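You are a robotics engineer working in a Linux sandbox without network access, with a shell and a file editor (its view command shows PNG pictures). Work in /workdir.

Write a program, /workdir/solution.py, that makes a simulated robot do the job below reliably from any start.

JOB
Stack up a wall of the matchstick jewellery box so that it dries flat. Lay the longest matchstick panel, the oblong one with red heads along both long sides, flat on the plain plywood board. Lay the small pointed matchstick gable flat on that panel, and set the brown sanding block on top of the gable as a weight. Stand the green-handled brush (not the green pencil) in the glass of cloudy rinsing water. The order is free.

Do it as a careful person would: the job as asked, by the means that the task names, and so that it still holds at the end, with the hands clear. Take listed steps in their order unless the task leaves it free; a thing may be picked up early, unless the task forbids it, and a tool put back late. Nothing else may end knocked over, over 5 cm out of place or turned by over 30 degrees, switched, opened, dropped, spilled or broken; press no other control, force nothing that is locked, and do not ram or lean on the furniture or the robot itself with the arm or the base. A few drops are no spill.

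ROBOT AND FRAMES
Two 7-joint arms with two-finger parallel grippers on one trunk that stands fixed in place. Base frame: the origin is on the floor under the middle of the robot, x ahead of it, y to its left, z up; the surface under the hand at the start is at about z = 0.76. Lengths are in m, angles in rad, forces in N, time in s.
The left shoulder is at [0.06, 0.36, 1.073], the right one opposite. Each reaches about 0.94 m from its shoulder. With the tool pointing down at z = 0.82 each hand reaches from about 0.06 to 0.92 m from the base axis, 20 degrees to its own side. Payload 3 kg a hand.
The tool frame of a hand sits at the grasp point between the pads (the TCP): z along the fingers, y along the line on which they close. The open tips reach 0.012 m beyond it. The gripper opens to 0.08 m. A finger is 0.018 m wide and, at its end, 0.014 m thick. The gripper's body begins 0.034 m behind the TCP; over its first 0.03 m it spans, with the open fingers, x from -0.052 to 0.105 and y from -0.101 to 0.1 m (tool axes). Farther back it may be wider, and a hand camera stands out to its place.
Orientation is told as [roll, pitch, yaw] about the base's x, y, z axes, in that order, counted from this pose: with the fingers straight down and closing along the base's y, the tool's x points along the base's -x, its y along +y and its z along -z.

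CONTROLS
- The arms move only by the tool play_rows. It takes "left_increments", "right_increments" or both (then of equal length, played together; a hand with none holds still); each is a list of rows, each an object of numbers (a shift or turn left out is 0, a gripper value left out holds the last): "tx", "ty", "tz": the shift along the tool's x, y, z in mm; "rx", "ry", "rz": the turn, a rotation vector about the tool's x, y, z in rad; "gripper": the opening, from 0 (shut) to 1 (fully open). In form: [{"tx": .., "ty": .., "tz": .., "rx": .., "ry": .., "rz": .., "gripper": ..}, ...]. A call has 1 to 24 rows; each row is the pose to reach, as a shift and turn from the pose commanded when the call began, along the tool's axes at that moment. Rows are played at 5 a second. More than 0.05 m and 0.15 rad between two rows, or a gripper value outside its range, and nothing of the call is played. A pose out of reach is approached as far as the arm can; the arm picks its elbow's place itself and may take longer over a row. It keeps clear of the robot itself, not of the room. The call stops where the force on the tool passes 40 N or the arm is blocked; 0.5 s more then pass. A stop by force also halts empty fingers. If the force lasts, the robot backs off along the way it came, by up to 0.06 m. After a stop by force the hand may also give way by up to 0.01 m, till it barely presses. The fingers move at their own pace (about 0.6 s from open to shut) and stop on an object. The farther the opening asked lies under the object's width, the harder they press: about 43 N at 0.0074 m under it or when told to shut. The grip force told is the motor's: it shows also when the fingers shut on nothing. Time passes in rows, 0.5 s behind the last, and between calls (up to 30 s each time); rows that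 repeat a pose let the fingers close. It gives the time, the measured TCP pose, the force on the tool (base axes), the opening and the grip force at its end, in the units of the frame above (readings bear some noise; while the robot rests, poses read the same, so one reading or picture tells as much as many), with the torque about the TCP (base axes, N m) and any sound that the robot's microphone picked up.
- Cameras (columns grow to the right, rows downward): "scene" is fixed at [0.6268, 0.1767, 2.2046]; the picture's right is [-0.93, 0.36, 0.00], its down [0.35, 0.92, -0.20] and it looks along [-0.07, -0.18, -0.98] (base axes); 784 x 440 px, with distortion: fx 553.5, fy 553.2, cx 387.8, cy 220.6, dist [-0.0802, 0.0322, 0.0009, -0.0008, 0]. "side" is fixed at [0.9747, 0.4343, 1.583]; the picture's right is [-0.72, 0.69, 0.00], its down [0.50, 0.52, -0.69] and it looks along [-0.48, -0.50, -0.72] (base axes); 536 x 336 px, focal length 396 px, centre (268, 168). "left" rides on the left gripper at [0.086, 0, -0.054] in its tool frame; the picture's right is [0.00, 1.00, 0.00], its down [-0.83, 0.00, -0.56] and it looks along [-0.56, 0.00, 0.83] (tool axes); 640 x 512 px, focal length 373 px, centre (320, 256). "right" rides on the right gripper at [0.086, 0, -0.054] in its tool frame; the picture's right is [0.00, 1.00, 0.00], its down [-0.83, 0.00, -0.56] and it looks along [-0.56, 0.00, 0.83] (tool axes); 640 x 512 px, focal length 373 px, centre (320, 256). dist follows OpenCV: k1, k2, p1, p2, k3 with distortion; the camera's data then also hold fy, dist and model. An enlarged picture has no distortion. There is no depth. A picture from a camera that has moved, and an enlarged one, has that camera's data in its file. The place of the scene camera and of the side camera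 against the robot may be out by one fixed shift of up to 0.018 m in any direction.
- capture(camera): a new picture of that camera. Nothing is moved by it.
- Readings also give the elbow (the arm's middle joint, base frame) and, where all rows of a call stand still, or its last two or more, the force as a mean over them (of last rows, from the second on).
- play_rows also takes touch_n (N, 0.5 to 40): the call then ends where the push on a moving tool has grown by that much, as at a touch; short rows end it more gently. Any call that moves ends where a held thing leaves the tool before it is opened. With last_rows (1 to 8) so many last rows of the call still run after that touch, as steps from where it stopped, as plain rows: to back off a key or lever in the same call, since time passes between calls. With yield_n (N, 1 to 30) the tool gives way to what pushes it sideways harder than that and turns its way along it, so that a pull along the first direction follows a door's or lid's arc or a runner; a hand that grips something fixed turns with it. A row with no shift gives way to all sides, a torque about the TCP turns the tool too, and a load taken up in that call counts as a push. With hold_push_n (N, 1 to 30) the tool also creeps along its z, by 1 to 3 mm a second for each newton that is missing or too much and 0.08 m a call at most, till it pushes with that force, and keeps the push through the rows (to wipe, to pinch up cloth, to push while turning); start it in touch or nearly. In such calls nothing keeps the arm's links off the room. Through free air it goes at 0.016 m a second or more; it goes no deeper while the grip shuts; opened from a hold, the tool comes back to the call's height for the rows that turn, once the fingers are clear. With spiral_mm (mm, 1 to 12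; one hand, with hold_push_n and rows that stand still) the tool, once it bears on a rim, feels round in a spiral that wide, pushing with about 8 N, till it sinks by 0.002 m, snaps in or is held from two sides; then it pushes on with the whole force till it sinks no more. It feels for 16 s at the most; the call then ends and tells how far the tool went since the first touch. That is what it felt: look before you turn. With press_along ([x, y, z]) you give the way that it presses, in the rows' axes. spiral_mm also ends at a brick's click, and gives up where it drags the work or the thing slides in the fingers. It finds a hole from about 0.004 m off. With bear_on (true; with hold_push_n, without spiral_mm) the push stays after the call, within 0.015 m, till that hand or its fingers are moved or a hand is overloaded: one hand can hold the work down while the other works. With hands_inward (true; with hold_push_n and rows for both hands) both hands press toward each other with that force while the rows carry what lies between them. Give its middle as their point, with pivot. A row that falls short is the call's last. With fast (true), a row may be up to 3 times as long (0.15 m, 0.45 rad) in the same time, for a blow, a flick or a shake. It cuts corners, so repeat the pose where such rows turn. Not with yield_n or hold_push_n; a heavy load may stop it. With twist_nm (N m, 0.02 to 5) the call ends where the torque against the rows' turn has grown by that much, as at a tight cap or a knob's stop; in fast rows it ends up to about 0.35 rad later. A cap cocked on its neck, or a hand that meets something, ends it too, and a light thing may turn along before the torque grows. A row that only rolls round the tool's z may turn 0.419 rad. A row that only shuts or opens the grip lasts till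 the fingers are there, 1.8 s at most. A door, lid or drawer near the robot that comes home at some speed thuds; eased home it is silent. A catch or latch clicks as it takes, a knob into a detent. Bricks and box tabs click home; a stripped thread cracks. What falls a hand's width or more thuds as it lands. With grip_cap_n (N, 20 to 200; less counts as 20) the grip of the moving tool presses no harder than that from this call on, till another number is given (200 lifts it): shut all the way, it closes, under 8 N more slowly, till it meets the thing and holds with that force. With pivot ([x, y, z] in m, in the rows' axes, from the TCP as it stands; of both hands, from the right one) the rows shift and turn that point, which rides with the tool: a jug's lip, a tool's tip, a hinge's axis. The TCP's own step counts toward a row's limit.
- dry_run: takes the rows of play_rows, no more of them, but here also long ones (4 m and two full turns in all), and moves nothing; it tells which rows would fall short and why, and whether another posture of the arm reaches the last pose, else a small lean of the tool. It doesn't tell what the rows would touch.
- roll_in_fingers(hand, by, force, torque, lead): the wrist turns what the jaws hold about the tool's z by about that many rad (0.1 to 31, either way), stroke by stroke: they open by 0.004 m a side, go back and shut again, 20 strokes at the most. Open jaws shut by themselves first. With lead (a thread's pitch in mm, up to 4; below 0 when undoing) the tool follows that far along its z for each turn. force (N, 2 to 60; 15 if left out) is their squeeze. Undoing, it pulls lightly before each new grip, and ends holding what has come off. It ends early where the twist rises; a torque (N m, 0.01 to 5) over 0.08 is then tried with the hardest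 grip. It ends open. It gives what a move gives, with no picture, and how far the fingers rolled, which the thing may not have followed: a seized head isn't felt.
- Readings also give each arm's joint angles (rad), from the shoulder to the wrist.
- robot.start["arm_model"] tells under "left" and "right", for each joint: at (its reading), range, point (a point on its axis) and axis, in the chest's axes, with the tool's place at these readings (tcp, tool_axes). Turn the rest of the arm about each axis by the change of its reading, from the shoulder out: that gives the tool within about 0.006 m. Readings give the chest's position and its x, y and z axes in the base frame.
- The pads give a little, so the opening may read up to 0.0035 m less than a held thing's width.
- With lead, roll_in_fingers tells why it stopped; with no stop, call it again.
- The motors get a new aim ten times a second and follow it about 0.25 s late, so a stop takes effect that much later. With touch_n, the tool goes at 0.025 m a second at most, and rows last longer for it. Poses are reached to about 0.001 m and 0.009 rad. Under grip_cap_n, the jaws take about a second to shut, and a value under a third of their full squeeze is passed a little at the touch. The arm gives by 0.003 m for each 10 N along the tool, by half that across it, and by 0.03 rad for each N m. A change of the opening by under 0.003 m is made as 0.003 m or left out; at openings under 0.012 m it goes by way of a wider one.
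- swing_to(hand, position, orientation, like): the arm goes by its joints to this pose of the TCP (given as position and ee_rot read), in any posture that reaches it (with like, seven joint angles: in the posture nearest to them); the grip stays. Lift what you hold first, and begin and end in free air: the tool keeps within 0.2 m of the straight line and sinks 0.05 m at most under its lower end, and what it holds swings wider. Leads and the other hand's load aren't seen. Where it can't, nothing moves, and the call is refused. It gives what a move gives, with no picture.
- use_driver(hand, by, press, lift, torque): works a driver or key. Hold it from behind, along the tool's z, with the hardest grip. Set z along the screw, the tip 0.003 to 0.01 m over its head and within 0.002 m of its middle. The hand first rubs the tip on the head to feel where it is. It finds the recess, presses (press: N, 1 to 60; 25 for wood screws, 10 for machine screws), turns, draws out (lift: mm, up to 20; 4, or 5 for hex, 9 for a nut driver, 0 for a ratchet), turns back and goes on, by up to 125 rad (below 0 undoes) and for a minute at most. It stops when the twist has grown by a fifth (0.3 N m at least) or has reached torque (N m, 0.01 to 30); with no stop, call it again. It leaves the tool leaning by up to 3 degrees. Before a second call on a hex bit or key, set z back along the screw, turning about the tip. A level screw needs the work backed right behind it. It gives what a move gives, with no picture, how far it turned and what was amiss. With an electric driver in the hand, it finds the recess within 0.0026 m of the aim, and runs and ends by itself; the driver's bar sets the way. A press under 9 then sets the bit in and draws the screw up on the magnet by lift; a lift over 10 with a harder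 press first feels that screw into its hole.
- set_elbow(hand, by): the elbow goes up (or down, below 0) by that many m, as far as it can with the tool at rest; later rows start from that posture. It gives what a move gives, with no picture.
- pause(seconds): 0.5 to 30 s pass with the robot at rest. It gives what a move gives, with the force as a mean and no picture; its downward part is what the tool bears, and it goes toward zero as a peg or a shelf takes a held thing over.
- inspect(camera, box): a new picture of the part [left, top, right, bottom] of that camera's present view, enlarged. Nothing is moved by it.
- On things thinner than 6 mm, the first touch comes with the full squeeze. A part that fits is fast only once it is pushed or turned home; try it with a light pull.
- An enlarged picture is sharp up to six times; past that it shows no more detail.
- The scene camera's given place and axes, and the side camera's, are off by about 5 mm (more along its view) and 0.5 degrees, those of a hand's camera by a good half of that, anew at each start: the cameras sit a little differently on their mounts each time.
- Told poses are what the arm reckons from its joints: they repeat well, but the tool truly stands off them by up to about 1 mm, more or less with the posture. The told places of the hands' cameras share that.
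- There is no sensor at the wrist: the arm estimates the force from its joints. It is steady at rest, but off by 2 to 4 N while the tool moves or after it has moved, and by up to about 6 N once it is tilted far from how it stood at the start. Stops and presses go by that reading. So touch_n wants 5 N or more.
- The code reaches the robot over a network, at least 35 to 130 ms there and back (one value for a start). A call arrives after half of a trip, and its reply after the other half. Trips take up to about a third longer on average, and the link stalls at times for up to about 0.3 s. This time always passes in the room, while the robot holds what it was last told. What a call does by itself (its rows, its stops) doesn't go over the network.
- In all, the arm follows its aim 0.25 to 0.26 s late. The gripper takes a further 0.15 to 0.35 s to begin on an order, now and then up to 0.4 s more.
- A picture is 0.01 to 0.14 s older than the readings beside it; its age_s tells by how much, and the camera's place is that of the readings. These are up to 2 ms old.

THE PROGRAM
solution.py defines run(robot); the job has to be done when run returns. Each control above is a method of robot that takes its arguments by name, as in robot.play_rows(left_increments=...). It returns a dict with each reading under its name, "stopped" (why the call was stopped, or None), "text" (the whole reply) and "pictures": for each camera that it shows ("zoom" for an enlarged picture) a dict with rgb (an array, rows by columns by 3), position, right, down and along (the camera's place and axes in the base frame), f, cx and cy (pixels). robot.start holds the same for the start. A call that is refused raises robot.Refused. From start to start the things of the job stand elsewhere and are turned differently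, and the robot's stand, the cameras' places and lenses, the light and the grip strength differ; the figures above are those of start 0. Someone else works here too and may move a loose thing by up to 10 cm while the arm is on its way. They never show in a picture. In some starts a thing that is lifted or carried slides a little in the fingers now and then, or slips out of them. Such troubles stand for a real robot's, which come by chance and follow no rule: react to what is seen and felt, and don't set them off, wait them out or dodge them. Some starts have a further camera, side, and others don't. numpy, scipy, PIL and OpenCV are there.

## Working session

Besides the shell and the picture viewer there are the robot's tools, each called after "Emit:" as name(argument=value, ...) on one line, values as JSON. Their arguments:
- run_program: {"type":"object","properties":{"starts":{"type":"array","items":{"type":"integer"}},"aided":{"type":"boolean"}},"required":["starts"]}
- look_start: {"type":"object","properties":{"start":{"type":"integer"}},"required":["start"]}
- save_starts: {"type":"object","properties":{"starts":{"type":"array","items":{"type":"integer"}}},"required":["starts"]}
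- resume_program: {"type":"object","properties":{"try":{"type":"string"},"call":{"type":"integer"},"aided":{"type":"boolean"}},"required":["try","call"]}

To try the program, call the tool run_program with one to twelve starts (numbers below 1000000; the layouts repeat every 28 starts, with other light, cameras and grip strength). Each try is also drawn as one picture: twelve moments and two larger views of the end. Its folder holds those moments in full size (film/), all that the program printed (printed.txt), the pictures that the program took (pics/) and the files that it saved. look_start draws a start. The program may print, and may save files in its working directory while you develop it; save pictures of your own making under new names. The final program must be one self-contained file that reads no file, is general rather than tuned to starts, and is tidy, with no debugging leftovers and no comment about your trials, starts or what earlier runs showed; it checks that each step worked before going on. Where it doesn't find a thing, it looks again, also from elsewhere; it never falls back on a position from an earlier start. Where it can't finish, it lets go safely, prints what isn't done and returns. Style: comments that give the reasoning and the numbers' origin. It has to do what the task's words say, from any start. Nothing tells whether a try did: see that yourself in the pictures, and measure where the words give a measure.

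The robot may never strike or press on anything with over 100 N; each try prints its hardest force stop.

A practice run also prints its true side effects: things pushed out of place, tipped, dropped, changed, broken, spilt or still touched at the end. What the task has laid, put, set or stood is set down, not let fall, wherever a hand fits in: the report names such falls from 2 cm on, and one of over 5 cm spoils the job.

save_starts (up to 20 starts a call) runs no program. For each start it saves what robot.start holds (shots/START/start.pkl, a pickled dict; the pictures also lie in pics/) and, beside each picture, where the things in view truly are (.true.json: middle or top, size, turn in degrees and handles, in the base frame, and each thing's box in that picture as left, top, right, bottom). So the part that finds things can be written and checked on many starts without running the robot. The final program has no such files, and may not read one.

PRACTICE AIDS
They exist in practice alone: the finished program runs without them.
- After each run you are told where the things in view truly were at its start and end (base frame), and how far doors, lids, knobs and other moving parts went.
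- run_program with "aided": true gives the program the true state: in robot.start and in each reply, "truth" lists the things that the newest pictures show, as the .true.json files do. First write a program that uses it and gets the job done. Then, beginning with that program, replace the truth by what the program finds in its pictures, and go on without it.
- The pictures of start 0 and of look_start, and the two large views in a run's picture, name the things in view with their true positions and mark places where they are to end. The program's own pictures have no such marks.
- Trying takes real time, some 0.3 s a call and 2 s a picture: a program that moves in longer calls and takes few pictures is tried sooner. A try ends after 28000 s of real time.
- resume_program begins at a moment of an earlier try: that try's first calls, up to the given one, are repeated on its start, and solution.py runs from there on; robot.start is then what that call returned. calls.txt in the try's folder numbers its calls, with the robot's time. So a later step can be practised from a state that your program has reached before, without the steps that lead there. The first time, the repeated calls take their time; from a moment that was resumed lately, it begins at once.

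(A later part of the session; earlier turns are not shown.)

```bash
cd /workdir/dev && cat p3_room.py p4_arm.py
```

```text
# ----------------------------------------------------------------------------------------------
# Room to move in. Obstacles are clouds of points; the hand and its load are boxes.
# ----------------------------------------------------------------------------------------------
def clutter(views, known):
    """Points that fill everything on the bench but the `known` solids.

    A point is free if any view sees bare bench through it. Whatever no view frees counts as
    solid, so things tend to come out higher than they are.
    """
    maps = []
    for view in views:
        view = view.without(known)
        busy = (view.busy * view.clear).astype(np.uint8)
        for outline in cv2.findContours(busy, cv2.RETR_EXTERNAL, cv2.CHAIN_APPROX_SIMPLE)[0]:
            cv2.drawContours(busy, [outline], 0, 1, -1)  # white things only show by their outline
        busy = cv2.erode(busy, np.ones((3, 3), np.uint8))  # grain shows some pixels beyond an edge
        maps.append((view, np.dstack([busy, 1 - busy]) * view.clear[..., None]))
    cells, standing, points = bench(0.003), 1, []
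    for level in (0.003, 0.008, *np.arange(0.016, 0.2, 0.01)):
        seen = np.max([read(both, view.project(cells + (0, 0, level))) for view, both in maps], 0)
        standing = (standing * (seen[..., 0] > 0.5) * (seen[..., 1] < 0.5)).astype(np.uint8)
        standing &= cv2.dilate(cv2.erode(standing, np.ones((2, 2), np.uint8)), np.ones((3, 3), np.uint8))  # no mere lines
        points.append(cells[standing > 0] + (0, 0, level))
    return np.concatenate(points)


def shell(name):
    """Points on a thing's sides and top; the glass is open."""
    outline = OUTLINE[name]
    edge = np.r_[outline, along(np.r_[outline, outline[:1]], 96 // len(outline))[0]]
    levels = np.linspace(0, HEIGHT[name], round(HEIGHT[name] / 0.006) + 2)[1:]
    top = [] if name == "glass" else [at(edge * share, HEIGHT[name]) for share in (0.25, 0.5, 0.75)]
    return np.concatenate([at(edge, z) for z in levels] + top)


def gaps(points, pose, boxes):
    """For each box, the distance to the nearest point; negative if that lies inside it."""
    points = points[(abs(points - pose[:3, 3]) < 0.2).all(1)]
    local = (points - pose[:3, 3]) @ pose[:3, :3]
    out = np.maximum(boxes[:, None, :, 0] - local, local - boxes[:, None, :, 1])
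    return (norm(np.maximum(out, 0), axis=2) + np.minimum(out.max(2), 0)).min(1, initial=1)


def bounds(name, pose=np.eye(4)):
    corners = apply(pose, solid(name))
    return np.transpose([corners.min(0), corners.max(0)])[None]


def crowding(points, hand, opening):
    """A cost that grows as the hand comes within 8 mm (fingers) or 22 mm (the rest) of anything."""
    boxes = hand_boxes(opening)
    gap = gaps(points, hand, boxes)
    over_bench = min(apply(hand, grid(*box))[:, 2].min() for box in boxes[4:]) - TABLE
    short = np.maximum(0, 1 - np.r_[gap[:4] / 0.008, gap[4:] / 0.022, over_bench / 0.022])
    return 3 * (short[:4].max() ** 2) + 6 * (short[4:] ** 2).sum()


# ----------------------------------------------------------------------------------------------
# Ways to hold the things and to put them down, each with a cost: 0 is the plainest way.
# ----------------------------------------------------------------------------------------------
# Every thing is pinched along its own y: width there, opening to come down with, squeeze in N.
# The glued matches get the lightest squeeze there is.
Pinch = collections.namedtuple("Pinch", "width opening force")
PINCH = dict(panel=Pinch(0.0747, OPEN, 20), gable=Pinch(0.0505, 0.066, 20),
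             block=Pinch(0.062, OPEN, 30), brush=Pinch(0.005, 0.02, 40))


def grips(name):
    """Poses of the hand in the thing's frame. Thin things are taken with the tips on the bench."""
    shifts = dict(panel=np.arange(-5, 6), gable=[0], block=np.arange(-2, 3), brush=np.arange(-7, -3))[name]
    tilts = dict(block=(0, 0.15, -0.15, 0.3), brush=(0, -0.15, 0.15, 0.3, 0.45)).get(name, (0, 0.08, -0.08, 0.16, -0.16))
    for facing, shift, tilt in itertools.product((1, -1), np.multiply(shifts, 0.01), tilts):
        y = OUTLINE[name][:, 1]
        z = 0.02 if name == "block" else TIPS * np.cos(tilt) + 0.009 * abs(np.sin(tilt))
        # Held 20 mm off its middle, the panel leaves the camera a view of the board. The brush is
        # held so far up that the hand stays over the glass.
        best = dict(panel=-0.02 * facing, brush=-0.055).get(name, 0)
        cost = 25 * abs(shift - best) + (3 if name in ("block", "brush") else 7) * abs(tilt)
        yield cost, frame(shift, (y.min() + y.max()) / 2, z, 0, tilt, 0 if facing > 0 else np.pi)


LEAN = np.radians(28)  # the glass's bore stops the brush at 36 degrees; this leaves 7 mm to the rim


def in_glass(glass, heading, height=BOTTOM + 0.005, lean=LEAN):
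    """The brush with its tip at this height. As it comes down, the tip nears the far wall."""
    out = np.interp(height, (BOTTOM, HEIGHT["glass"]), (0.039 * np.tan(lean), 0))
    tip = frame(*glass[:3, 3], yaw=heading) @ frame(out, 0, height, pitch=np.pi / 2 - lean)
    return tip @ frame(-TIP, 0, -AXIS)


def goals(name, things):
    """Poses in which the job wants a thing."""
    if name == "brush":  # leaning along x, the other hand can watch it from the side
        return [(1.5 * abs(np.sin(heading)), in_glass(things["glass"], heading))
                for heading in np.arange(24) * np.pi / 12 if abs(np.sin(heading)) < 0.9]
    under = STACK[STACK.index(name) - 1]
    top = things[under] @ frame(z=HEIGHT[under])
    if name == "panel":
        return [(0, top @ frame(yaw=yaw)) for yaw in (0, np.pi)]
    # The gable is best in line with the panel, and 4 mm off its middle: then it is clear of the
    # heads. The block goes over the gable's centre of area, where it is steadiest.
    return [(0 if step % 6 == 0 else 0.7, top @ frame(yaw=step * np.pi / 6) @ frame(y=-0.004 * (name == "gable")))
            for step in range(12)]


def stops(name, goal, grip):
    """Where a thing goes before it is laid: as it hides what is right under it, first a little short."""
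    short = dict(panel=0.02, block=0.06).get(name, 0) * (goal @ grip)[:3, 0] * (1, 1, 0)
    return [frame(*short) @ raised(goal, 0.022), raised(goal, 0.022)]


def free_spots(points):
    """Poses on bare bench, midway between the arms, for a thing that has to be set aside."""
    spots = grid(np.arange(0.44, 0.7, 0.03), np.arange(-0.24, 0.25, 0.03), TABLE)
    room = np.array([norm(points[:, :2] - spot[:2], axis=1).min() for spot in spots])
    costs = 40 * np.maximum(0, 0.11 - room) + 4 * norm(spots[:, :2] - (0.55, 0), axis=1)
    return [(costs[k], frame(*spots[k], yaw=yaw)) for k in np.argsort(costs)[:2] for yaw in np.arange(6) * np.pi / 3]


FORK = 0.012  # the opening to push with: two fingertips keep a pointed thing on course


def slides(name, pose, points, how, onto=None):
    """Ways to slide a thing towards the middle of the bench, or up `onto` a point of the stack.

    To "push", the fingertips start 12 mm behind it; to "drag", they press on its middle. Aslant,
    they reach 0.1 m farther than in a grip. They go 80 mm, or until anything else is in the way.
    """
    def remote(place):
        return norm(place[:2, 3] - (0.52, 0))

    for heading in np.arange(24) * np.pi / 12 if onto is None else [np.arctan2(*(onto - pose[:3, 3])[1::-1])]:
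        course = frame(*pose[:3, 3], yaw=heading)
        (rear, front), (right, left), _ = bounds(name, inv(course) @ pose)[0]
        x, y, _ = apply(inv(course), points).T
        room = x[(x > 0) & (y > right) & (y < left)].min(initial=1) - front if onto is None else 1
        tips = frame(rear - 0.012) if how == "push" else frame(z=HEIGHT[name])
        for tilt, facing in ((0, 0), (0, np.pi), (0.25, 0), (0.5, 0), (0.7, 0)):
            hand = course @ tips @ frame(pitch=tilt) @ frame(-0.009, 0, TIPS, yaw=facing)
            steps = (frame(*by * course[:3, 0]) for by in np.arange(0, min(0.08, room - 0.01), 0.002))
            steps = list(itertools.takewhile(lambda step: gaps(points, step @ hand, hand_boxes(FORK)).min() > 0.004, steps))
            if len(steps) < 12:
                continue
            goal = steps[-1] @ pose
            if onto is not None:
                yield 2 * tilt, inv(pose) @ hand, [(0, goal)]
            elif remote(goal) < max(0.17, remote(pose)):
                short = 20 * (0.08 - 0.002 * len(steps)) + 20 * (remote(goal) - remote(pose) + 0.08)
                yield 3 + 2 * tilt + short, inv(pose) @ hand, [(0, goal)]


# ----------------------------------------------------------------------------------------------
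# One arm
# ----------------------------------------------------------------------------------------------
class Trouble(Exception):
    """A step did not turn out as it should."""


class Arm:
    HIGH = 0.98  # an empty hand travels at this height, over the standing brush (0.94)

    def __init__(self, robot, name, side):
        self.robot, self.name, self.side = robot, name, side
        self.shoulder = np.array([0.06, 0.36 * side, 1.073])  # given
        self.rest = frame(0.45, 0.56 * side, 1.15, pitch=0.45)
        self.posture = list(robot.start[name + "_joint angles"])
        self.lens = None
        self.update(robot.start)

    def update(self, reply):
        self.pose = frames([*reply[self.name + "_position"], *reply[self.name + "_ee_rot"]])
        self.opening = reply[self.name + "_opening"]

    def numbers(self, pose):
        """A pose's six numbers, with the yaw counted so that the wrist never turns through its stop."""
        numbers = numbers_of(pose)
        middle = np.arctan2(*(numbers[1::-1] - self.shoulder[1::-1])) - self.side * np.pi / 4
        numbers[5] = middle + wrap(numbers[5] - middle)
        return numbers

    def strain(self, pose):
        """A cost for nearing the ends of the arm's reach; infinite beyond them.

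        From robot.start["arm_model"]: the wrist lies 0.206 m up the tool and 0.088 m towards the
        shoulder, at most 0.72 m from it; it rolls 2.86 rad either way from 45 degrees inward.
        """
        x, y, z = (apply(pose, (0, 0, 0.206)) - self.shoulder) @ pose[:3, :3]
        stretch = np.hypot(np.hypot(x, y) - 0.088, z)
        roll = abs(wrap(np.arctan2(-y, x) + self.side * np.pi / 4))
        if stretch > 0.72 or roll > 2.8:
            return np.inf
        return 3 * ramp(stretch, 0.68, 0.72) ** 2 + 2 * ramp(stretch, 0.32, 0.22) + 2 * ramp(roll, 2.2, 2.8) + 0.1 * roll

    def path(self, poses, step, turn):
        """Poses along straight legs through the given ones, at most a step and a turn apart."""
        legs = []
        for start, end in itertools.pairwise(map(self.numbers, poses)):
            n = int(max(norm(end[:3] - start[:3]) / step, norm(end[3:] - start[3:]) / turn)) + 1
            legs.append(np.linspace(start, end, n + 1)[1:])
        return frames(np.concatenate(legs))

    def rows(self, poses, opening=None):
        rows, last = [], np.zeros(3)
        for pose in poses:
            change = TOOL_AXES @ inv(self.pose) @ pose @ TOOL_AXES
            turn = Rotation.from_matrix(change[:3, :3]).as_rotvec()
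            # Past half a turn, the rotation vector has to go on growing and not flip over.
            last = min(turn, turn * (1 - 2 * np.pi / (norm(turn) + 1e-9)), key=lambda t: norm(t - last))
            values = np.r_[change[:3, 3] * 1000, last]
            rows.append(dict(zip(("tx", "ty", "tz", "rx", "ry", "rz"), values.tolist())))
            if opening is not None:
                rows[-1]["gripper"] = min(1.0, float(opening / OPEN))
        return {self.name + "_increments": rows}

    def reaches(self, poses):
        try:
            reply = self.robot.dry_run(**self.rows(self.path([self.pose, *poses], 0.4, 1.0)))
        except self.robot.Refused:
            return False
        return "fall short" not in reply["text"]

    def play(self, poses, opening=None, **options):
        """Play these poses as rows. Gives the reason why the call stopped early, if it did."""
        try:
            reply = self.robot.play_rows(**self.rows(poses, opening), **options)
        except self.robot.Refused as refusal:
            raise Trouble(f"the {self.name} arm refuses a move: {refusal}")
        self.update(reply)
        return reply["stopped"]

    def move(self, goal, opening=None, pace=1.0, **options):
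        """Go straight to a pose, starting and ending gently."""
        start, end = self.numbers(self.pose), self.numbers(goal)
        # Easing peaks at 1.5 times the mean speed; a row may take 0.05 m and 0.15 rad.
        count = 1.5 * max(norm(end[:3] - start[:3]) / 0.044, abs(end[3:] - start[3:]).sum() / 0.13) / pace + 1
        calls = int(count / 22) + 1
        t = np.linspace(0, 1, int(count / calls) + 2)[1:]
        for call in range(calls):
            shares = (call + np.r_[t * t * (3 - 2 * t), 1]) / calls
            stopped = self.play(frames(start + shares[:, None] * (end - start)), opening, **options)
            if stopped:
                raise Trouble(f"the {self.name} arm was stopped: {stopped}")
        if norm(self.pose[:3, 3] - goal[:3, 3]) > 0.008 or norm(self.pose[:3, :3] - goal[:3, :3]) > 0.08:
            raise Trouble(f"the {self.name} arm does not get where it should")

    def over(self, pose):
        return raised(pose, max(0, self.HIGH - pose[2, 3]))

    def travel(self, goal, opening=None):
        """Take the empty hand up, across and down."""
        if self.pose[2, 3] < self.HIGH - 0.01:
            self.move(self.over(self.pose))
        if goal[2, 3] < self.HIGH:
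            self.move(self.over(goal), opening)
        self.move(goal, opening)

    def park(self):
        """Go to rest, and back into the first posture: on round trips the shoulder winds towards its stop."""
        if norm(self.pose - self.rest) > 0.03:
            self.travel(self.rest, OPEN)
            position, orientation = numbers_of(self.rest).reshape(2, 3).tolist()
            with contextlib.suppress(self.robot.Refused):
                self.update(self.robot.swing_to(hand=self.name, position=position, orientation=orientation, like=self.posture))

    def watching(self, glass, heading):
        """A pose on the arm's own side from which it sees the glass, as square to that heading as it can."""
        distance = max(0.42, 0.05 - self.side * glass[1, 3])  # clear of the other arm
        dip = np.arctan2(0.17, distance)                      # aimed at the air over the rim
        for limit in (0.5, 0.25, 0):
            yaw = -self.side * np.pi / 2 + np.clip(wrap(heading, np.pi), -limit, limit)
            camera = frame(*glass[:2, 3], TABLE + 0.3, yaw=yaw) @ frame(-distance, pitch=dip + 0.6 - np.pi / 2)
            if self.reaches([camera @ frame(*-CAMERA)]):
                break
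        return camera @ frame(*-CAMERA)

    def feel_down(self, depth):
        """Sink by up to this much, in 2 mm rows, until something is touched. Tells whether it was."""
        poses = self.path([self.pose, raised(self.pose, -depth)], 0.002, 1)
        return any(self.play(poses[k:k + 24], touch_n=5) for k in range(0, len(poses), 24))

    def jaws(self, opening, **options):
        self.play([self.pose] * 7, opening, **options)  # a capped grip takes about a second

    def picture(self):
        return self.robot.capture(camera=self.name)["pictures"][self.name], self.pose, self.opening

    def view(self):
        return View(*self.picture(), self.lens)
```

```bash
cd /workdir/dev && head -c 29000 p5_job.py
```

```text
# ----------------------------------------------------------------------------------------------
# The job
# ----------------------------------------------------------------------------------------------
Plan = collections.namedtuple("Plan", "cost name arm grip goal opening how")
# Where each hand takes its survey pictures: x, y to its own side, z, pitch. At a pitch of 0.6 the
# camera looks straight down. If something is not found, the second set looks from elsewhere.
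SURVEYS = (((0.45, 0.56, 1.15, 0.45), (0.68, 0.42, 1.15, 0.3), (0.66, 0.14, 1.15, 0.25), (0.48, 0.14, 1.15, 0.45)),
           ((0.45, 0.4, 1.06, 0.6), (0.64, 0.54, 1.1, 0.45), (0.72, 0.28, 1.06, 0.3), (0.66, 0.02, 1.06, 0.2),
            (0.5, 0.03, 1.06, 0.6)))
HANDLE_SEEN = 0.25  # from afar, the brush's thin handle fits with 0.4 to 0.9, anything else with under 0.1
WORDS = dict(panel="the long panel is not on the board", gable="the gable is not on the panel",
             block="the sanding block is not on the gable", brush="the brush does not stand in the glass")


def cheapest(plans):
    return min(filter(None, plans), key=lambda plan: plan.cost, default=None)


class Job:
    def __init__(self, robot):
        self.arms = [Arm(robot, "right", -1), Arm(robot, "left", 1)]
        self.things = {}                 # name: pose, as last seen
        self.clutter = np.zeros((0, 3))  # everything else
        self.failed = []                 # plans that have gone wrong
        self.misses = collections.Counter()  # how often in a row each thing could not be picked up
        self.held = None                 # the plan in hand, its grip kept up to date
        self.stacked = set()             # things that have been laid on their support

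    def other(self, arm):
        return self.arms[arm is self.arms[0]]

    # ---- seeing ------------------------------------------------------------------------------
    def solids(self, names):
        return [apply(self.things[name], solid(name)) for name in names]

    def inside(self, name, points):
        """How far the innermost of these points lies within a thing's outline, seen from above."""
        outline = OUTLINE[name].astype(np.float32)
        return max(cv2.pointPolygonTest(outline, p[:2].tolist(), True) for p in apply(inv(self.things[name]), points))

    def lies_on(self, pose, under):
        return self.inside(under, [pose[:3, 3]]) > 0

    def settled(self, name, pose):
        """The pose, at the height of whatever lies under its middle."""
        below = STACK[:STACK.index(name)] if name in STACK else ()
        tops = [self.things[n][2, 3] + HEIGHT[n] for n in below if n in self.things and self.lies_on(pose, n)]
        return raised(pose, max(tops, default=TABLE) - pose[2, 3])

    def decoys(self, name):
        """The panel's rows of heads, which would pass for a slope of the gable."""
        if name != "gable" or "panel" not in self.things:
            return []
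        return [apply(self.things["panel"], grid((-0.074, 0.074), (0.034 * y, 0.037 * y), 0.004)) for y in (-1, 1)]

    def fit(self, name, pose, view, free=FLAT):
        """Refine a pose in a view from which all higher things are taken out."""
        top = apply(pose, solid(name))[:, 2].max()
        higher = [s for s in self.solids(set(self.things) - {name}) if s[:, 2].max() > top]
        if name == "glass" and free == FLAT:
            free = (0, 1)
        return refine(name, pose, view.without(higher + self.decoys(name)), free)

    def check(self, name, view, free=FLAT, slack=0.0):
        """Is the thing about where it was thought to be? None if the view does not show the place.

        Its pose is brought up to date, unless the change is within the view's own error, `slack`.
        """
        pose, fit, seen = self.fit(name, self.things[name], view, free)
        shown = seen > 0.05
        if not shown[0] or shown.sum() < 2:
            return None
        there = bool(fit[shown].min() > 0.4 and fit[shown].mean() > 0.6)  # a true fit has about 0.9
        if there and apart(name, pose, self.things[name]) > slack:
            self.things[name] = pose
        return there

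    def find(self, name, views, lift=0.0):
        """The best fit anywhere. True ones score from 0.5 up, look-alikes under 0.35.

        The gable's heads and the glass's rim blur from afar: for them it is 0.3 and 0.1.
        """
        best, found = 0.15 if name in ("gable", "glass") and not lift else 0.4, None
        for view in views:
            for guess in guesses(name, view.without(self.decoys(name))):
                pose, fit, seen = self.fit(name, raised(self.settled(name, guess), lift), view)
                score = np.maximum(fit, 0).prod() * seen.mean() ** 2
                if score > best:
                    best, found = score, pose
            if best > 0.85:
                break
        if found is None and name in STACK[1:] and not lift:  # after a slip it may lie or lean on something
            return self.find(name, views, 0.004)
        return found

    def locate(self, name, view):
        """Bring a thing's pose up to date from a close view, wherever in that view it is."""
        if not self.check(name, view):
            self.things[name] = self.find(name, [view])
            if self.things[name] is None:
                del self.things[name]
                raise Trouble(f"the {name} is not where it should be")

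    def find_standing(self, views, least=2):
        """The brush, if its green handle leans out of the glass in at least so many views."""
        glass = self.things["glass"]
        poses = [in_glass(glass, heading, BOTTOM, lean) for heading in np.radians(np.arange(0, 360, 4))
                 for lean in np.radians((30, 33, 36))]
        near = [v for v in views if read(v.clear, v.project(glass[None, None, :3, 3] + (0, 0, 0.1))).all()]

        def fits(pose, refined):
            for view in near:
                _, y, z = apply(inv(pose), view.eye)
                facing = rolled(pose, np.arctan2(-y, z))
                if refined:
                    moved, fit, _ = refine("brush", facing, view)
                    yield fit[0] * (apart("brush", moved, facing) < 0.02)
                else:
                    yield agreement("brush", facing[None], view, 0.005)[0][0, 0]

        best = max(poses, key=lambda pose: sum(fits(pose, False)))
        return best if sum(fit > HANDLE_SEEN for fit in fits(best, True)) >= least else None

    def survey(self):
        """Look the whole bench over, and bring what is known of all things up to date."""
        views = []
        for arm in self.arms:
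            arm.park()
        for spots in SURVEYS:
            for arm in self.arms:
                pictures = []
                for x, y, z, pitch in spots:
                    arm.move(frame(x, y * arm.side, z, pitch=pitch))
                    pictures.append(arm.picture())
                arm.park()
                arm.lens = arm.lens or Lens([picture for picture, _, _ in pictures])
                views += [View(*picture, arm.lens) for picture in pictures]
            self.identify(views)
            if len(self.things) == len(THINGS):
                break
        self.clutter = clutter(views, [p + 0.08 * (p - p.mean(0)) for p in self.solids(self.things)])
        for name in ("board", "glass"):  # the others get their close look when they are picked up
            if name in self.things and not self.load(name) and not (name == "glass" and self.done("brush")):
                self.look_at(name)

    def identify(self, views):
        """From the top down: what is seen in its place is kept, with all it hides. The rest is searched for."""
        least = 1 if self.done("brush") else 2  # once it has been seen standing, one view confirms it
        self.things.pop("brush", None)
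        for name in ("glass", "brush") + STACK[::-1]:
            if name in self.things:
                nearest = sorted(views, key=lambda view: norm(view.eye - self.things[name][:3, 3]))
                if self.load(name) or any(self.check(name, view, slack=0.012) for view in nearest):
                    continue
                del self.things[name]
            found = self.find_standing(views, least) if name == "brush" and "glass" in self.things else None
            found = self.find(name, views) if found is None else found
            if found is not None:
                self.things[name] = found
        for name, under in itertools.pairwise(STACK[::-1]):  # what is hidden goes along if the stack is moved
            if name in self.stacked and name in self.things:
                self.things.setdefault(under, self.things[name])
        for name in STACK:
            if name in self.things:
                self.things[name] = self.settled(name, self.things[name])

    def look_at(self, name):
        """A close look from the nearer hand, with the thing in the middle of the picture."""
        x, y = self.things[name][:2, 3]
        arm = min(self.arms, key=lambda arm: abs(y - arm.shoulder[1]))
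        arm.travel(frame(x + 0.02, y, Arm.HIGH, pitch=0.3), OPEN)
        if self.check(name, arm.view()) is False:
            del self.things[name]
        arm.park()

    # ---- judging -----------------------------------------------------------------------------
    def load(self, name):
        """The things that lie on this one, from the top down."""
        above = STACK[:STACK.index(name):-1] if name in STACK else ()
        return [n for n in above if n in self.things and self.things[n][2, 3] > self.things[name][2, 3] + 0.002
                and self.lies_on(self.things[n], name)]

    def done(self, name):
        if name not in self.things:
            return False
        if name == "brush":
            return self.things[name][2, 0] < -0.5  # only in the glass does it point down
        under = STACK[STACK.index(name) - 1]
        if name not in self.stacked or under not in self.things or name not in self.load(under):
            return False
        if name != "panel" and not self.done(under):
            return False
        x, y, _, _, _, yaw = numbers_of(inv(self.things[under]) @ self.things[name])
        if name == "panel":  # it may overhang the board by a few millimetres, no more
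            return abs(x) < 0.008 and abs(y) + 0.074 * abs(wrap(yaw, np.pi)) < 0.01
        if name == "gable":
            return abs(x) < 0.02 and abs(y) < 0.01
        return np.hypot(x, y) < 0.01  # the gable's edges are 18 mm from its centre

    def undone(self):
        return [name for name in WORDS if not self.done(name)]

    # ---- planning ----------------------------------------------------------------------------
    def obstacles(self, name):
        """All points that the hand must keep off while it handles this thing."""
        spared = [n for n in self.things if n == name or name in self.load(n)]
        return np.concatenate([self.clutter] + [apply(pose, shell(n)) for n, pose in self.things.items() if n not in spared])

    def plan(self, name, how, ways):
        """Of these ways (cost, grip, goals), the cheapest that an arm can really do, or None."""
        points, plans = self.obstacles(name), []
        opening = PINCH[name].opening if how == "carry" else FORK
        for arm, (cost, grip, ends) in itertools.product(self.arms, ways):
            take = self.things[name] @ grip
            cost += arm.strain(take)
            cost += sum(0.3 + (norm(p.grip - grip) < 0.001) for p in self.failed if p.name == name and p.arm is arm)
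            if np.isfinite(cost):
                cost += crowding(points, take, opening)
                plans += [Plan(cost + extra + arm.strain(goal @ grip), name, arm, grip, goal, opening, how)
                          for extra, goal in ends]
        # Room at the goal is only worked out while a plan can still be among the twelve best.
        best = []
        for plan in sorted(plans, key=lambda plan: plan.cost):
            if not np.isfinite(plan.cost) or len(best) == 12 and plan.cost > best[-1].cost:
                break
            above = points[points[:, 2] > plan.goal[2, 3] + 0.001] if name != "brush" else points
            cost = plan.cost + crowding(above, plan.goal @ plan.grip, opening)
            if how == "carry":
                cost += plan.arm.strain(stops(name, plan.goal, plan.grip)[0] @ plan.grip)
            if np.isfinite(cost):
                best = sorted(best + [plan._replace(cost=cost)], key=lambda plan: plan.cost)[:12]
        for arm in self.arms:
            arm.park()
        for plan in best:
            take, put = self.things[name] @ plan.grip, plan.goal @ plan.grip
            if plan.arm.reaches([plan.arm.over(take), take, raised(take, 0.05), raised(put, 0.05), put]):
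                return plan
        return None

    def plan_carry(self, name, ends):
        return self.plan(name, "carry", [(cost, grip, ends) for cost, grip in grips(name)])

    def plan_slide(self, name, how, onto=None):
        return self.plan(name, how, slides(name, self.things[name], self.obstacles(name), how, onto))

    def hindrances(self, plan):
        """Things that belong higher up in the stack and now lie where the hand would touch them."""
        later = STACK[STACK.index(plan.name) + 1:] if plan.name in STACK else ()
        hands = (self.things[plan.name] @ plan.grip, plan.goal @ plan.grip)
        return [n for n in later if n in self.things
                and max(crowding(apply(self.things[n], shell(n)), hand, plan.opening) for hand in hands) > 3]

    def plan_for(self, name):
        """The next move that brings a thing nearer to its goal, or None."""
        support = "glass" if name == "brush" else STACK[STACK.index(name) - 1]
        if name not in self.things or support not in self.things:
            return None
        in_the_way = [n for n in self.load(name) + self.load(support) if n != name]
        plan = None if in_the_way else self.plan_carry(name, goals(name, self.things))
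        if plan:
            in_the_way = self.hindrances(plan)
        if plan is None or in_the_way:  # no hand reaches both places, or something must go first
            name = (in_the_way + [name])[0]
            plan = self.plan_carry(name, free_spots(self.obstacles(None)))
        pose = self.things[name]
        if name == "brush" or pose[2, 3] > TABLE + 0.002:
            return plan
        if name == "gable" and self.done("panel") and self.inside("panel", apply(pose, shell(name))) > 0.006:
            # It leans on the panel's edge, where no pinch gets hold of it.
            middle = np.clip(apply(inv(self.things["panel"]), pose[:3, 3]), (-0.044, -0.008, 0), (0.044, 0.008, 0))
            return self.plan_slide(name, "push", apply(self.things["panel"], middle)) or plan
        if plan is None:  # out of reach; a drag comes last, since it would take along what lies under it
            return self.plan_slide(name, "push") or self.plan_slide(name, "drag")
        if self.misses[name] > 1:
            return self.plan_slide(name, "push") or plan
        if crowding(self.obstacles(name), pose @ plan.grip, plan.opening) > 3:
            return cheapest([plan, self.plan_slide(name, "push")])
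        return plan

    def next_plan(self):
        """The stack goes first, as the standing brush is in the way; unless the lying one is more so."""
        stack = [name for name in self.undone() if name != "brush"]
        plan = self.plan_for(stack[0]) if stack else None
        if self.done("brush") or plan and plan.cost < 3:
            return plan
        return cheapest([plan, self.plan_for("brush")])

    def route(self, goal_poses):
        """Hand poses that carry the held thing through these: low, and over bare bench where it can."""
        _, name, arm, grip, *_ = self.held
        points, boxes, box = self.obstacles(name), hand_boxes(arm.opening), bounds(name)
        box[0, 2, 0] -= 0.15 * box[0, 0, 1]  # its ends may droop
        beneath = box - [(0, 0), (0, 0), (0.2, 0)]

        def free(hand):
            thing = hand @ inv(grip)
            return (min(gaps(points, hand, boxes).min(), gaps(points, thing, box)[0]) > 0.01
                    and apply(thing, solid(name))[:, 2].min() > TABLE + 0.01 and np.isfinite(arm.strain(hand)))

        for lift in (0.03, 0.045, 0.06, 0.08, 0.11, 0.15, 0.2):
            floor = TABLE + lift + (arm.pose[2, 3] - self.things[name][2, 3])
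            start, *ends = [raised(p, max(0, floor - p[2, 3])) for p in [arm.pose] + [g @ grip for g in goal_poses]]
            a, b = arm.numbers(start), arm.numbers(ends[0])
            sideways = np.array([b[1] - a[1], a[0] - b[0], 0, 0, 0, 0]) / (norm(b[:2] - a[:2]) + 1e-6)
            ways = []
            for detour in (0, 0.06, -0.06, 0.13, -0.13):
                middle = (a + b) / 2 + detour * sideways
                middle[2] = max(a[2], b[2])
                way = [start] + [frames(middle)] * bool(detour or abs(a[2] - b[2]) > 0.04) + ends
                hands = arm.path(way, 0.015, 0.12)
                if free(start) and all(map(free, hands)):
                    over_things = sum(gaps(points, hand @ inv(grip), beneath)[0] < 0 for hand in hands)
                    ways.append((over_things + 30 * abs(detour), way))
            if ways:
                return min(ways, key=lambda pair: pair[0])[1]
        return [start] + ends

    # ---- doing -------------------------------------------------------------------------------
    def approach(self, plan):
        """Bring the jaws just over the thing. Tells whether the plan still holds."""
        _, name, arm, grip, *_ = plan
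        arm.travel(raised(self.things[name] @ grip, 0.12), plan.opening)
        # Go on only when a low look confirms the one before it: someone may be moving the thing.
        for look in range(4):
            before = self.things[name]
            self.locate(name, arm.view())
            if apart(name, before, self.things[name]) > 0.015:
                return False
            arm.move(raised(self.things[name] @ grip, HEIGHT[name] + 0.014), touch_n=8)
            x, y, _ = (inv(before @ grip) @ self.things[name] @ grip)[:3, 3]
            if look and abs(x) < 0.006 and abs(y) < 0.002:  # only across the jaws is there little room
                return True
        raise Trouble(f"the {name} does not lie still")

    def slide(self, plan):
        """Push or drag a thing over the bench. Where it ends up, a survey has to tell."""
        _, name, arm, grip, goal, *_ = plan
        start = self.things.pop(name) @ grip
        arm.travel(raised(start, 0.1), FORK)
        arm.move(raised(start, 0.02), touch_n=8)
        if not arm.feel_down(0.03) or arm.pose[2, 3] > start[2, 3] + 0.002:
            raise Trouble(f"the fingertips have not come down as they should at the {name}")
        felt = arm.pose[2, 3] - start[2, 3]
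        if plan.how == "push":  # just clear of the bench
            arm.play([raised(start, felt + 0.0008)])
            arm.move(raised(goal @ grip, felt + 0.0008), pace=0.25, touch_n=6)
        else:  # with a push just above the noise of the force reading
            down = -(arm.pose @ TOOL_AXES)[2, :3]
            arm.move(raised(goal @ grip, felt), pace=0.2, hold_push_n=5, press_along=down.tolist())
        self.misses[name] = 0
        arm.park()

    def pick(self, plan):
        _, name, arm, grip, *_ = plan
        self.stacked.discard(name)
        self.misses[name] += 1
        pinch = PINCH[name]
        # Thin things are taken as low as the fingers go. On the stack, the height is known.
        lying = self.settled(name, self.things[name])
        by_touch = name != "block" and lying[2, 3] < TABLE + 0.002
        lowest = (lying @ grip)[2, 3]
        highest = (self.things[name] @ grip)[2, 3] + (0.011 if name == "block" else 0.002)  # it still catches
        arm.feel_down(arm.pose[2, 3] - lowest + (0.004 if by_touch else -0.0005))
        if arm.pose[2, 3] > lowest + 0.002:  # a false touch passes at the second go
            arm.feel_down(arm.pose[2, 3] - lowest + (0.002 if by_touch else -0.0005))
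        if arm.pose[2, 3] > highest:
            raise Trouble(f"a finger has come down on something beside the {name}")
        if by_touch:
            arm.play([raised(arm.pose, 0.0004)])  # so that the fingers close without scraping
        arm.jaws(0, grip_cap_n=pinch.force)
        if abs(arm.opening - pinch.width) > 0.004:
            raise Trouble(f"the jaws have not closed on the {name} as they should")
        self.misses[name] = 0
        self.check(name, arm.view())  # closing has centred it
        self.held = plan._replace(grip=inv(self.things[name]) @ arm.pose)

    def shift(self, hand, **options):
        """Move the loaded hand."""
        _, name, arm, grip, *_ = self.held
        try:
            arm.move(hand, pace=0.7, **options)
        finally:
            self.things[name] = arm.pose @ inv(grip)
        if not self.holds():
            raise Trouble(f"the {name} has slipped out of the fingers")

    def regrip(self):
        """Take over the held thing's pose as just seen: it may have slid in the fingers."""
        self.held = self.held._replace(grip=inv(self.things[self.held.name]) @ self.held.arm.pose)

    def follow_panel(self, view):
        """The long panel has little room on the board, so a slide in the fingers is made up for."""
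        if self.held.name == "panel" and self.check("panel", view, PINCHED, slack=0.003):
            self.regrip()

    def lay(self, goal, support=None):
        """Set the held thing down flat; on a support, in the same place on it wherever that is seen."""
        _, name, arm, grip, *_ = self.held
        *way, across = self.route(stops(name, goal, grip) if support else [raised(goal, 0.022)] * 2)
        for hand in way:
            self.shift(hand)
        view = arm.view()
        self.follow_panel(view)
        if support:
            before = self.things[support]
            if self.check(support, view, slack=0.006) is False:
                del self.things[support]
                raise Trouble(f"the {support} is no longer where it was")
            goal = self.things[support] @ inv(before) @ goal
        self.shift(across)
        self.shift(raised(goal @ self.held.grip, 0.008), touch_n=8)
        if not arm.feel_down(arm.pose[2, 3] - (goal @ self.held.grip)[2, 3] + goal[2, 3] - TABLE + 0.008):
            raise Trouble(f"nothing is felt under the {name}")
        self.things[name] = self.settled(name, goal)
        self.let_go()
        if support:
            self.stacked.add(name)
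        self.locate(name, arm.view())

    def let_go(self):
        arm = self.held.arm
        arm.jaws(self.held.opening)
        self.held = None
        arm.move(raised(arm.pose, 0.11))

    def stand_brush(self, goal):
        """The hand's own camera looks along the brush, so the other hand watches it from the side."""
        arm, glass = self.held.arm, self.things["glass"]
        heading = np.arctan2(goal[1, 0], goal[0, 0])
        stations = [in_glass(glass, heading, height) for height in (0.105, 0.105, 0.065, 0.03)]
        for hand in self.route(stations[:1]):
            self.shift(hand)
        watcher = self.other(arm)
        watcher.travel(watcher.watching(glass, heading), OPEN)
        error = None
        for station in stations[1:]:
            view = watcher.view().without([apply(arm.pose, grid(*box)) for box in hand_boxes(arm.opening)])
            if error is None:  # where the watcher sees the glass tells by how much its camera is out
                upright = frame(*glass[:3, 3], yaw=heading)
                seen, fit, _ = self.fit("glass", upright, view, (0, 2))
                error = (seen - upright)[:3, 3]
                if fit[0] < 0.5 or norm(error) > 0.009:
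                    del self.things["glass"]
                    raise Trouble("the glass is no longer where it was")
            view.eye = view.eye - error
            self.follow_brush(view)
            self.shift(station @ self.held.grip, touch_n=6)
        # The bristles are too soft to be felt, so they stop just short of the floor.
        arm.play(arm.path([arm.pose, goal @ self.held.grip], 0.003, 0.1), touch_n=5)
        # The brush sinks away from the opening fingers onto the rim; the hand backs off along itself.
        arm.jaws(0.03)
        self.held = None
        arm.move(arm.pose @ frame(z=0.07))
        standing = self.find_standing([watcher.view(), arm.view()])
        watcher.park()
        if standing is None:
            raise Trouble("the brush is not seen in the glass")
        self.things["brush"] = standing

    def follow_brush(self, view):
        """Between the pads the brush can only turn and slide in the plane that the watcher faces."""
        hand = self.held.arm.pose
        side = np.sign(apply(inv(self.things["brush"]), view.eye)[1])
        slips = frames([(x, 0, z, 0, turn, 0) for turn in np.arange(-25, 26) * 0.025
                        for x in np.arange(-4, 5) * 0.005 for z in (-0.004, 0, 0.004)])
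        slips = np.r_[np.eye(4)[None], slips]
        poses = hand @ slips @ inv(hand) @ rolled(self.things["brush"], -side * np.pi / 2)
        score = agreement("brush", poses, view, 0.003)[0] @ (2, 1, 0.5)
        pose, fit, _ = refine("brush", poses[np.argmax(score)], view)
        if fit[0] < HANDLE_SEEN:
            raise Trouble("the brush is not seen in the fingers")
        self.things["brush"] = rolled(pose, side * np.pi / 2)
        self.regrip()

    def holds(self):
        return self.held and self.held.arm.opening >= PINCH[self.held.name].width - 0.004

    def carry_out(self, plan):
        if plan.how != "carry":
            self.slide(plan)
            return
        if not self.approach(plan):
            print(f"The {plan.name} has been moved.")
            return
        origin = self.things[plan.name]
        self.pick(plan)
        try:
            if plan.goal[2, 3] < TABLE + 0.002:
                self.lay(plan.goal)
            elif plan.name == "brush":
                self.stand_brush(plan.goal)
            else:
                self.lay(plan.goal, STACK[STACK.index(plan.name) - 1])
        except Trouble:
            self.other(plan.arm).park()
            if self.holds():
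                self.lay(origin)
            raise

    def release(self, plan):
        """After trouble: set down what may still be held, open the jaws and get the hand clear."""
        if self.holds():
            plan.arm.feel_down(plan.arm.pose[2, 3] - TABLE)
        self.held = None
        self.things.pop(plan.name, None)  # wherever it is now, it has to be found afresh
        plan.arm.jaws(plan.opening)
        plan.arm.park()

    def work(self):
        surveyed = False  # whether nothing has been touched since the last survey
        for _ in range(24):  # four moves and two surveys, and thrice as many to put things right
            plan = None
            try:
                if surveyed or len(self.things) == len(THINGS):
                    plan = self.next_plan()
                if plan:
                    self.carry_out(plan)
                elif surveyed:
                    return
                else:
                    self.survey()
                surveyed = not plan
            except Trouble as trouble:
                print(f"Trying again: {trouble}.")
                surveyed = False
                if plan:
                    self.failed.append(plan)
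                    with contextlib.suppress(Trouble):  # the next round parks the arms anew
                        self.release(plan)


def run(robot):
    job = Job(robot)
    job.work()
    for arm in job.arms:
        with contextlib.suppress(Trouble):
            arm.park()
    undone = job.undone()
    print("Not done: " + "; ".join(WORDS[name] for name in undone) + "." if undone else "All done.")
```

```bash
cd /workdir/dev && ./build.sh final && awk 'length>112 {print FILENAME":"FNR": "length": "$0}' p1_see.py p2_things.py p3_room.py p4_arm.py p5_job.py; python -m pyflakes core.py 2>&1 | head; cat debug.py hookb.py ed.py sm.sh
```

```text
1241 core.py
p1_see.py:183: 120:         green = ramp(-a, 0.06, 0.25) * ramp(b, 0.03, 0.15)  # from afar, blur leaves a thin handle a third of its colour
p2_things.py:81: 116:         marks = [("red", grid(x, bands, z), grid(x[::2], np.r_[bands - 0.002 - margin, bands + 0.002 + margin], z)),
p2_things.py:85: 116:         return marks + [("red", grid((0.0735 - margin) * both, bands, z), grid((0.0735 + margin) * both, bands, z))]
p2_things.py:89: 121:         slopes = [("red", at(line[k], top), at(np.r_[(line + aside)[k], (line - aside)[k], [(x, -0.018 - margin)]], top))
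p2_things.py:91: 118:         return slopes + [("warm", grid(foot, -0.018 + margin, top), grid(foot, -0.018 - margin, top))] * int(on_bench)
p2_things.py:95: 120:         flanks = [at(np.r_[np.c_[x, y], np.c_[x, -y]], AXIS) for y in (np.maximum(radius - margin, 0), radius + margin)]
p2_things.py:96: 124:         ends = [np.r_[grid(-TIP + by, 0, AXIS), grid(0.051 - by, 0.0015 * both, 0.008)] for by in (2 * margin, -2 * margin)]
p2_things.py:103: 124:         return [("line", rim, rim + (0.001 + margin) * out), ("cream", ring(0.022, WATER, 2 * n), ring(0.07, WATER, 2 * n))]
p2_things.py:146: 116:         score = sum(agreement(name, poses, view, margin)[0].sum(1) for margin in (0.0006 + step / 2, 0.0012 + step))
p3_room.py:22: 122:         standing &= cv2.dilate(cv2.erode(standing, np.ones((2, 2), np.uint8)), np.ones((3, 3), np.uint8))  # no mere lines
p3_room.py:71: 121:     tilts = dict(block=(0, 0.15, -0.15, 0.3), brush=(0, -0.15, 0.15, 0.3, 0.45)).get(name, (0, 0.08, -0.08, 0.16, -0.16))
p3_room.py:103: 114:     return [(0 if step % 6 == 0 else 0.7, top @ frame(yaw=step * np.pi / 6) @ frame(y=-0.004 * (name == "gable")))
p3_room.py:118: 117:     return [(costs[k], frame(*spots[k], yaw=yaw)) for k in np.argsort(costs)[:2] for yaw in np.arange(6) * np.pi / 3]
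p3_room.py:142: 124:             steps = list(itertools.takewhile(lambda step: gaps(points, step @ hand, hand_boxes(FORK)).min() > 0.004, steps))
p4_arm.py:41: 121:         return 3 * ramp(stretch, 0.68, 0.72) ** 2 + 2 * ramp(stretch, 0.32, 0.22) + 2 * ramp(roll, 2.2, 2.8) + 0.1 * roll
p4_arm.py:112: 127:                 self.update(self.robot.swing_to(hand=self.name, position=position, orientation=orientation, like=self.posture))
p5_job.py:7: 115: SURVEYS = (((0.45, 0.56, 1.15, 0.45), (0.68, 0.42, 1.15, 0.3), (0.66, 0.14, 1.15, 0.25), (0.48, 0.14, 1.15, 0.45)),
p5_job.py:39: 118:         return max(cv2.pointPolygonTest(outline, p[:2].tolist(), True) for p in apply(inv(self.things[name]), points))
p5_job.py:54: 115:         return [apply(self.things["panel"], grid((-0.074, 0.074), (0.034 * y, 0.037 * y), 0.004)) for y in (-1, 1)]
p5_job.py:207: 125:         return np.concatenate([self.clutter] + [apply(pose, shell(n)) for n, pose in self.things.items() if n not in spared])
p5_job.py:216: 116:             cost += sum(0.3 + (norm(p.grip - grip) < 0.001) for p in self.failed if p.name == name and p.arm is arm)
p5_job.py:270: 115:             middle = np.clip(apply(inv(self.things["panel"]), pose[:3, 3]), (-0.044, -0.008, 0), (0.044, 0.008, 0))
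p5_job.py:302: 116:             start, *ends = [raised(p, max(0, floor - p[2, 3])) for p in [arm.pose] + [g @ grip for g in goal_poses]]
python3.13: No module named pyflakes


# ---- practice-only hooks -----------------------------------------------------------------------
import pickle, time as _time
np.set_printoptions(suppress=True, linewidth=200, precision=3)
_LOG = open("dbg.txt", "w")
_STATE = dict(n=0, truth={}, t=0)
_NM = dict(board=('plywood base', 0), panel=('long matchstick panel', 5.3), gable=('matchstick gable', 12.4 - 90),
           block=('sanding block', 0), brush=('glue brush', 0), glass=('rinsing glass', 0))
_PICS = []
def _p(*a):
    print("%6.1f" % _STATE["t"], *a, file=_LOG, flush=True)
def _f(pose):
    n = numbers_of(pose); return "[%.4f %.4f %.4f | %.1f %.1f %.1f]" % (*n[:3], *np.degrees(n[3:]))
def _wrap(cls, name, before=None, after=None):
    f = getattr(cls, name)
    def g(*a, **k):
        if before: before(*a, **k)
        r = f(*a, **k)
        if after: after(r, *a, **k)
        return r
    setattr(cls, name, g)
def _upd(r, arm, reply):
    _STATE["J" + arm.name] = reply.get(arm.name + "_joint angles"); _STATE["text"] = [l for l in reply.get("text", "").split("\n") if "reach" in l]
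    _STATE["t"] = reply.get("time", 0); _STATE["F"] = reply.get(arm.name + "_contact_force"); _STATE["g"] = reply.get(arm.name + "_grasp_force")
_wrap(Arm, "update", after=_upd)
def _play(r, arm, poses, opening=None, **o):
    if r or o.get("grip_cap_n") or (len(poses) == 7 and norm(poses[0] - poses[-1]) == 0):
        _p("  play", arm.name, _f(arm.pose), "op %.4f" % arm.opening, _STATE["g"], _STATE["F"], o, (r or "")[:20] if "as much as was asked" in (r or "") else r)
_wrap(Arm, "play", after=_play)
def _picture(arm):
    reply = arm.robot.capture(camera=arm.name); pic = reply["pictures"][arm.name]
    _STATE["n"] += 1
    for t in reply.get("truth") or []: _STATE["truth"][t["name"]] = t
    _PICS.append(dict(pic={**pic, "rgb": cv2.imencode(".png", pic["rgb"])[1]}, pose=arm.pose, opening=arm.opening, hand=arm.name, truth=dict(_STATE["truth"]), things=dict(_STATE["job"].things)))
    _p("  picture", _STATE["n"] - 1, arm.name, _f(arm.pose), "J", np.round(_STATE["J" + arm.name], 1))
    return pic, arm.pose, arm.opening
Arm.picture = _picture
def _tr(name):
    t = _STATE["truth"].get(_NM[name][0])
    return "" if not t else "true %s yaw %.0f tilt %s" % (t["centre"], t["yaw"] + _NM[name][1], t.get("tilt"))
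_fit = Job.fit
def _fit2(job, name, pose, view, free=FLAT):
    r = _fit(job, name, pose, view, free); _STATE["fit"] = (pose, r)
    if free == (0, 2): _p("  glass from the side", (r[0] - pose)[:3, 3] * 1000, r[1], r[2])
    return r
Job.fit = _fit2
def _chk(r, job, name, view, free=FLAT, slack=0):
    old, (pose, fit, seen) = _STATE["fit"]
    d = numbers_of(inv(old) @ pose)
    if r or slack != 0.012: _p("  check", name, r, _f(pose), "d", np.r_[d[:3] * 1000, np.degrees(d[3:])].round(1), fit.round(2), seen.round(2), _tr(name))
_wrap(Job, "check", after=_chk)
_wrap(Job, "find", after=lambda r, job, name, views, lift=0: _p("  find", name, lift, None if r is None else _f(r), _tr(name)))
_wrap(Job, "find_standing", after=lambda r, job, views, least=2: _p("  find_standing", None if r is None else _f(r), _tr("brush")))
_wrap(Job, "plan", after=lambda r, job, name, op, o: _p("PLAN", name, op, None if r is None else "%.2f %s grip %s goal %s" % (r.cost, r.arm.name, _f(r.grip), _f(r.goal))))
_wrap(Job, "route", after=lambda r, job, g: _p("  route", *[_f(p) for p in r]))
def _held(job):
    t = _STATE["truth"].get(_NM[job.held.name][0])
    if not t: return ""
    m = apply(inv(job.held.arm.pose), t["centre"]) * 1000
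    return "HELD %s mid %s yaw %.0f tilt %s op %.4f" % (job.held.name, m.round(0), np.degrees(wrap(np.radians(t["yaw"] + _NM[job.held.name][1]) - numbers_of(job.held.arm.pose)[5], np.pi)), t.get("tilt"), job.held.arm.opening)
def _vw(r, arm):
    job = _STATE["job"]
    if job.held: _p("  ", _held(job))
_wrap(Arm, "view", after=_vw)
_wrap(Job, "regrip", after=lambda r, job: _p("  grip", _f(job.held.grip), _tr(job.held.name) if job.held.name == "brush" else "", _f(job.things[job.held.name]) if job.held.name == "brush" else ""))
_wrap(Job, "pick", after=lambda r, job, plan: _p("  grip", _f(job.held.grip), _held(job)))
_wrap(Job, "survey", before=lambda job: _p("SURVEY"), after=lambda r, job: _p("  undone", job.undone(), "clutter", len(job.clutter), [a.lens.shift.round(4) for a in job.arms]))
_wrap(Arm, "reaches", after=lambda r, arm, poses: None if r else _p("  not reached", arm.name, _f(poses[1]), _f(poses[-1])))
_wrap(Job, "__init__", after=lambda r, job, robot: _STATE.update(job=job))
def _trouble(self, *a):
    Exception.__init__(self, *a); _p("TROUBLE", *a, _STATE["text"])
Trouble.__init__ = _trouble
_run = run
def run(robot):
    try:
        _run(robot)
    finally:
        _p("END cpu %.0f" % _time.process_time())
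        pickle.dump(dict(pics=_PICS, clutter=_STATE["job"].clutter.astype(np.float32)), open("log.pkl", "wb"))

# ---- practice-only: brush alone; it is let go once on its way, and the glass is believed elsewhere once
Job.undone = lambda job: [n for n in ["brush"] if not job.done(n)]
_n = [0]
_sb = Job.stand_brush
def _sb2(job, goal):
    _n[0] += 1
    arm, glass = job.held.arm, job.things["glass"]
    rng = np.random.default_rng(int(abs(glass[1, 3]) * 50) + 3)
    share, a, d = rng.uniform(0.15, 1.0), rng.uniform(0, 6.28), rng.uniform(0.015, 0.07)
    if _n[0] == 1:
        job.things["glass"] = frame(abs(d * np.cos(a)), d * np.sin(a)) @ glass; _p("DROP glass believed off by", d)
        return _sb(job, frame(abs(d * np.cos(a)), d * np.sin(a)) @ goal)
    if _n[0] == 2:
        way = job.route([in_glass(glass, np.arctan2(goal[1, 0], goal[0, 0]), 0.105)])
        hands = arm.path(way, 0.04, 0.12); k = int(share * len(hands))
        job.shift(way[0]); _p("DROP brush at", share, _f(hands[k]))
        arm.play(hands[:k + 1][:24]); arm.jaws(0.02); arm.jaws(0)
        raise Trouble("dropped on purpose")
    return _sb(job, goal)
Job.stand_brush = _sb2
def sub(f,a,b):
    s=open(f).read(); assert s.count(a)==1,(f,a,s.count(a)); open(f,'w').write(s.replace(a,b))
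def between(f,a,b,new):
    s=open(f).read(); assert s.count(a)==1,(f,a,s.count(a)); i=s.index(a); j=s.index(b,i) if b else len(s); open(f,'w').write(s[:i]+new+s[j:])
#!/bin/bash
# short summary of a try's log
for d in "$@"; do echo "== $d"; grep "DROP\|PLAN\|TROUBLE\|SURVEY\|END\| False \| None " /workdir/runs/$d/dbg.txt | grep -v "play\|find_standing None" | sed 's/ | -\?0.0 -\?0.0 / | /g; s/0\.\([0-9][0-9][0-9]\)[0-9]/.\1/g' | cut -c1-150; done
```

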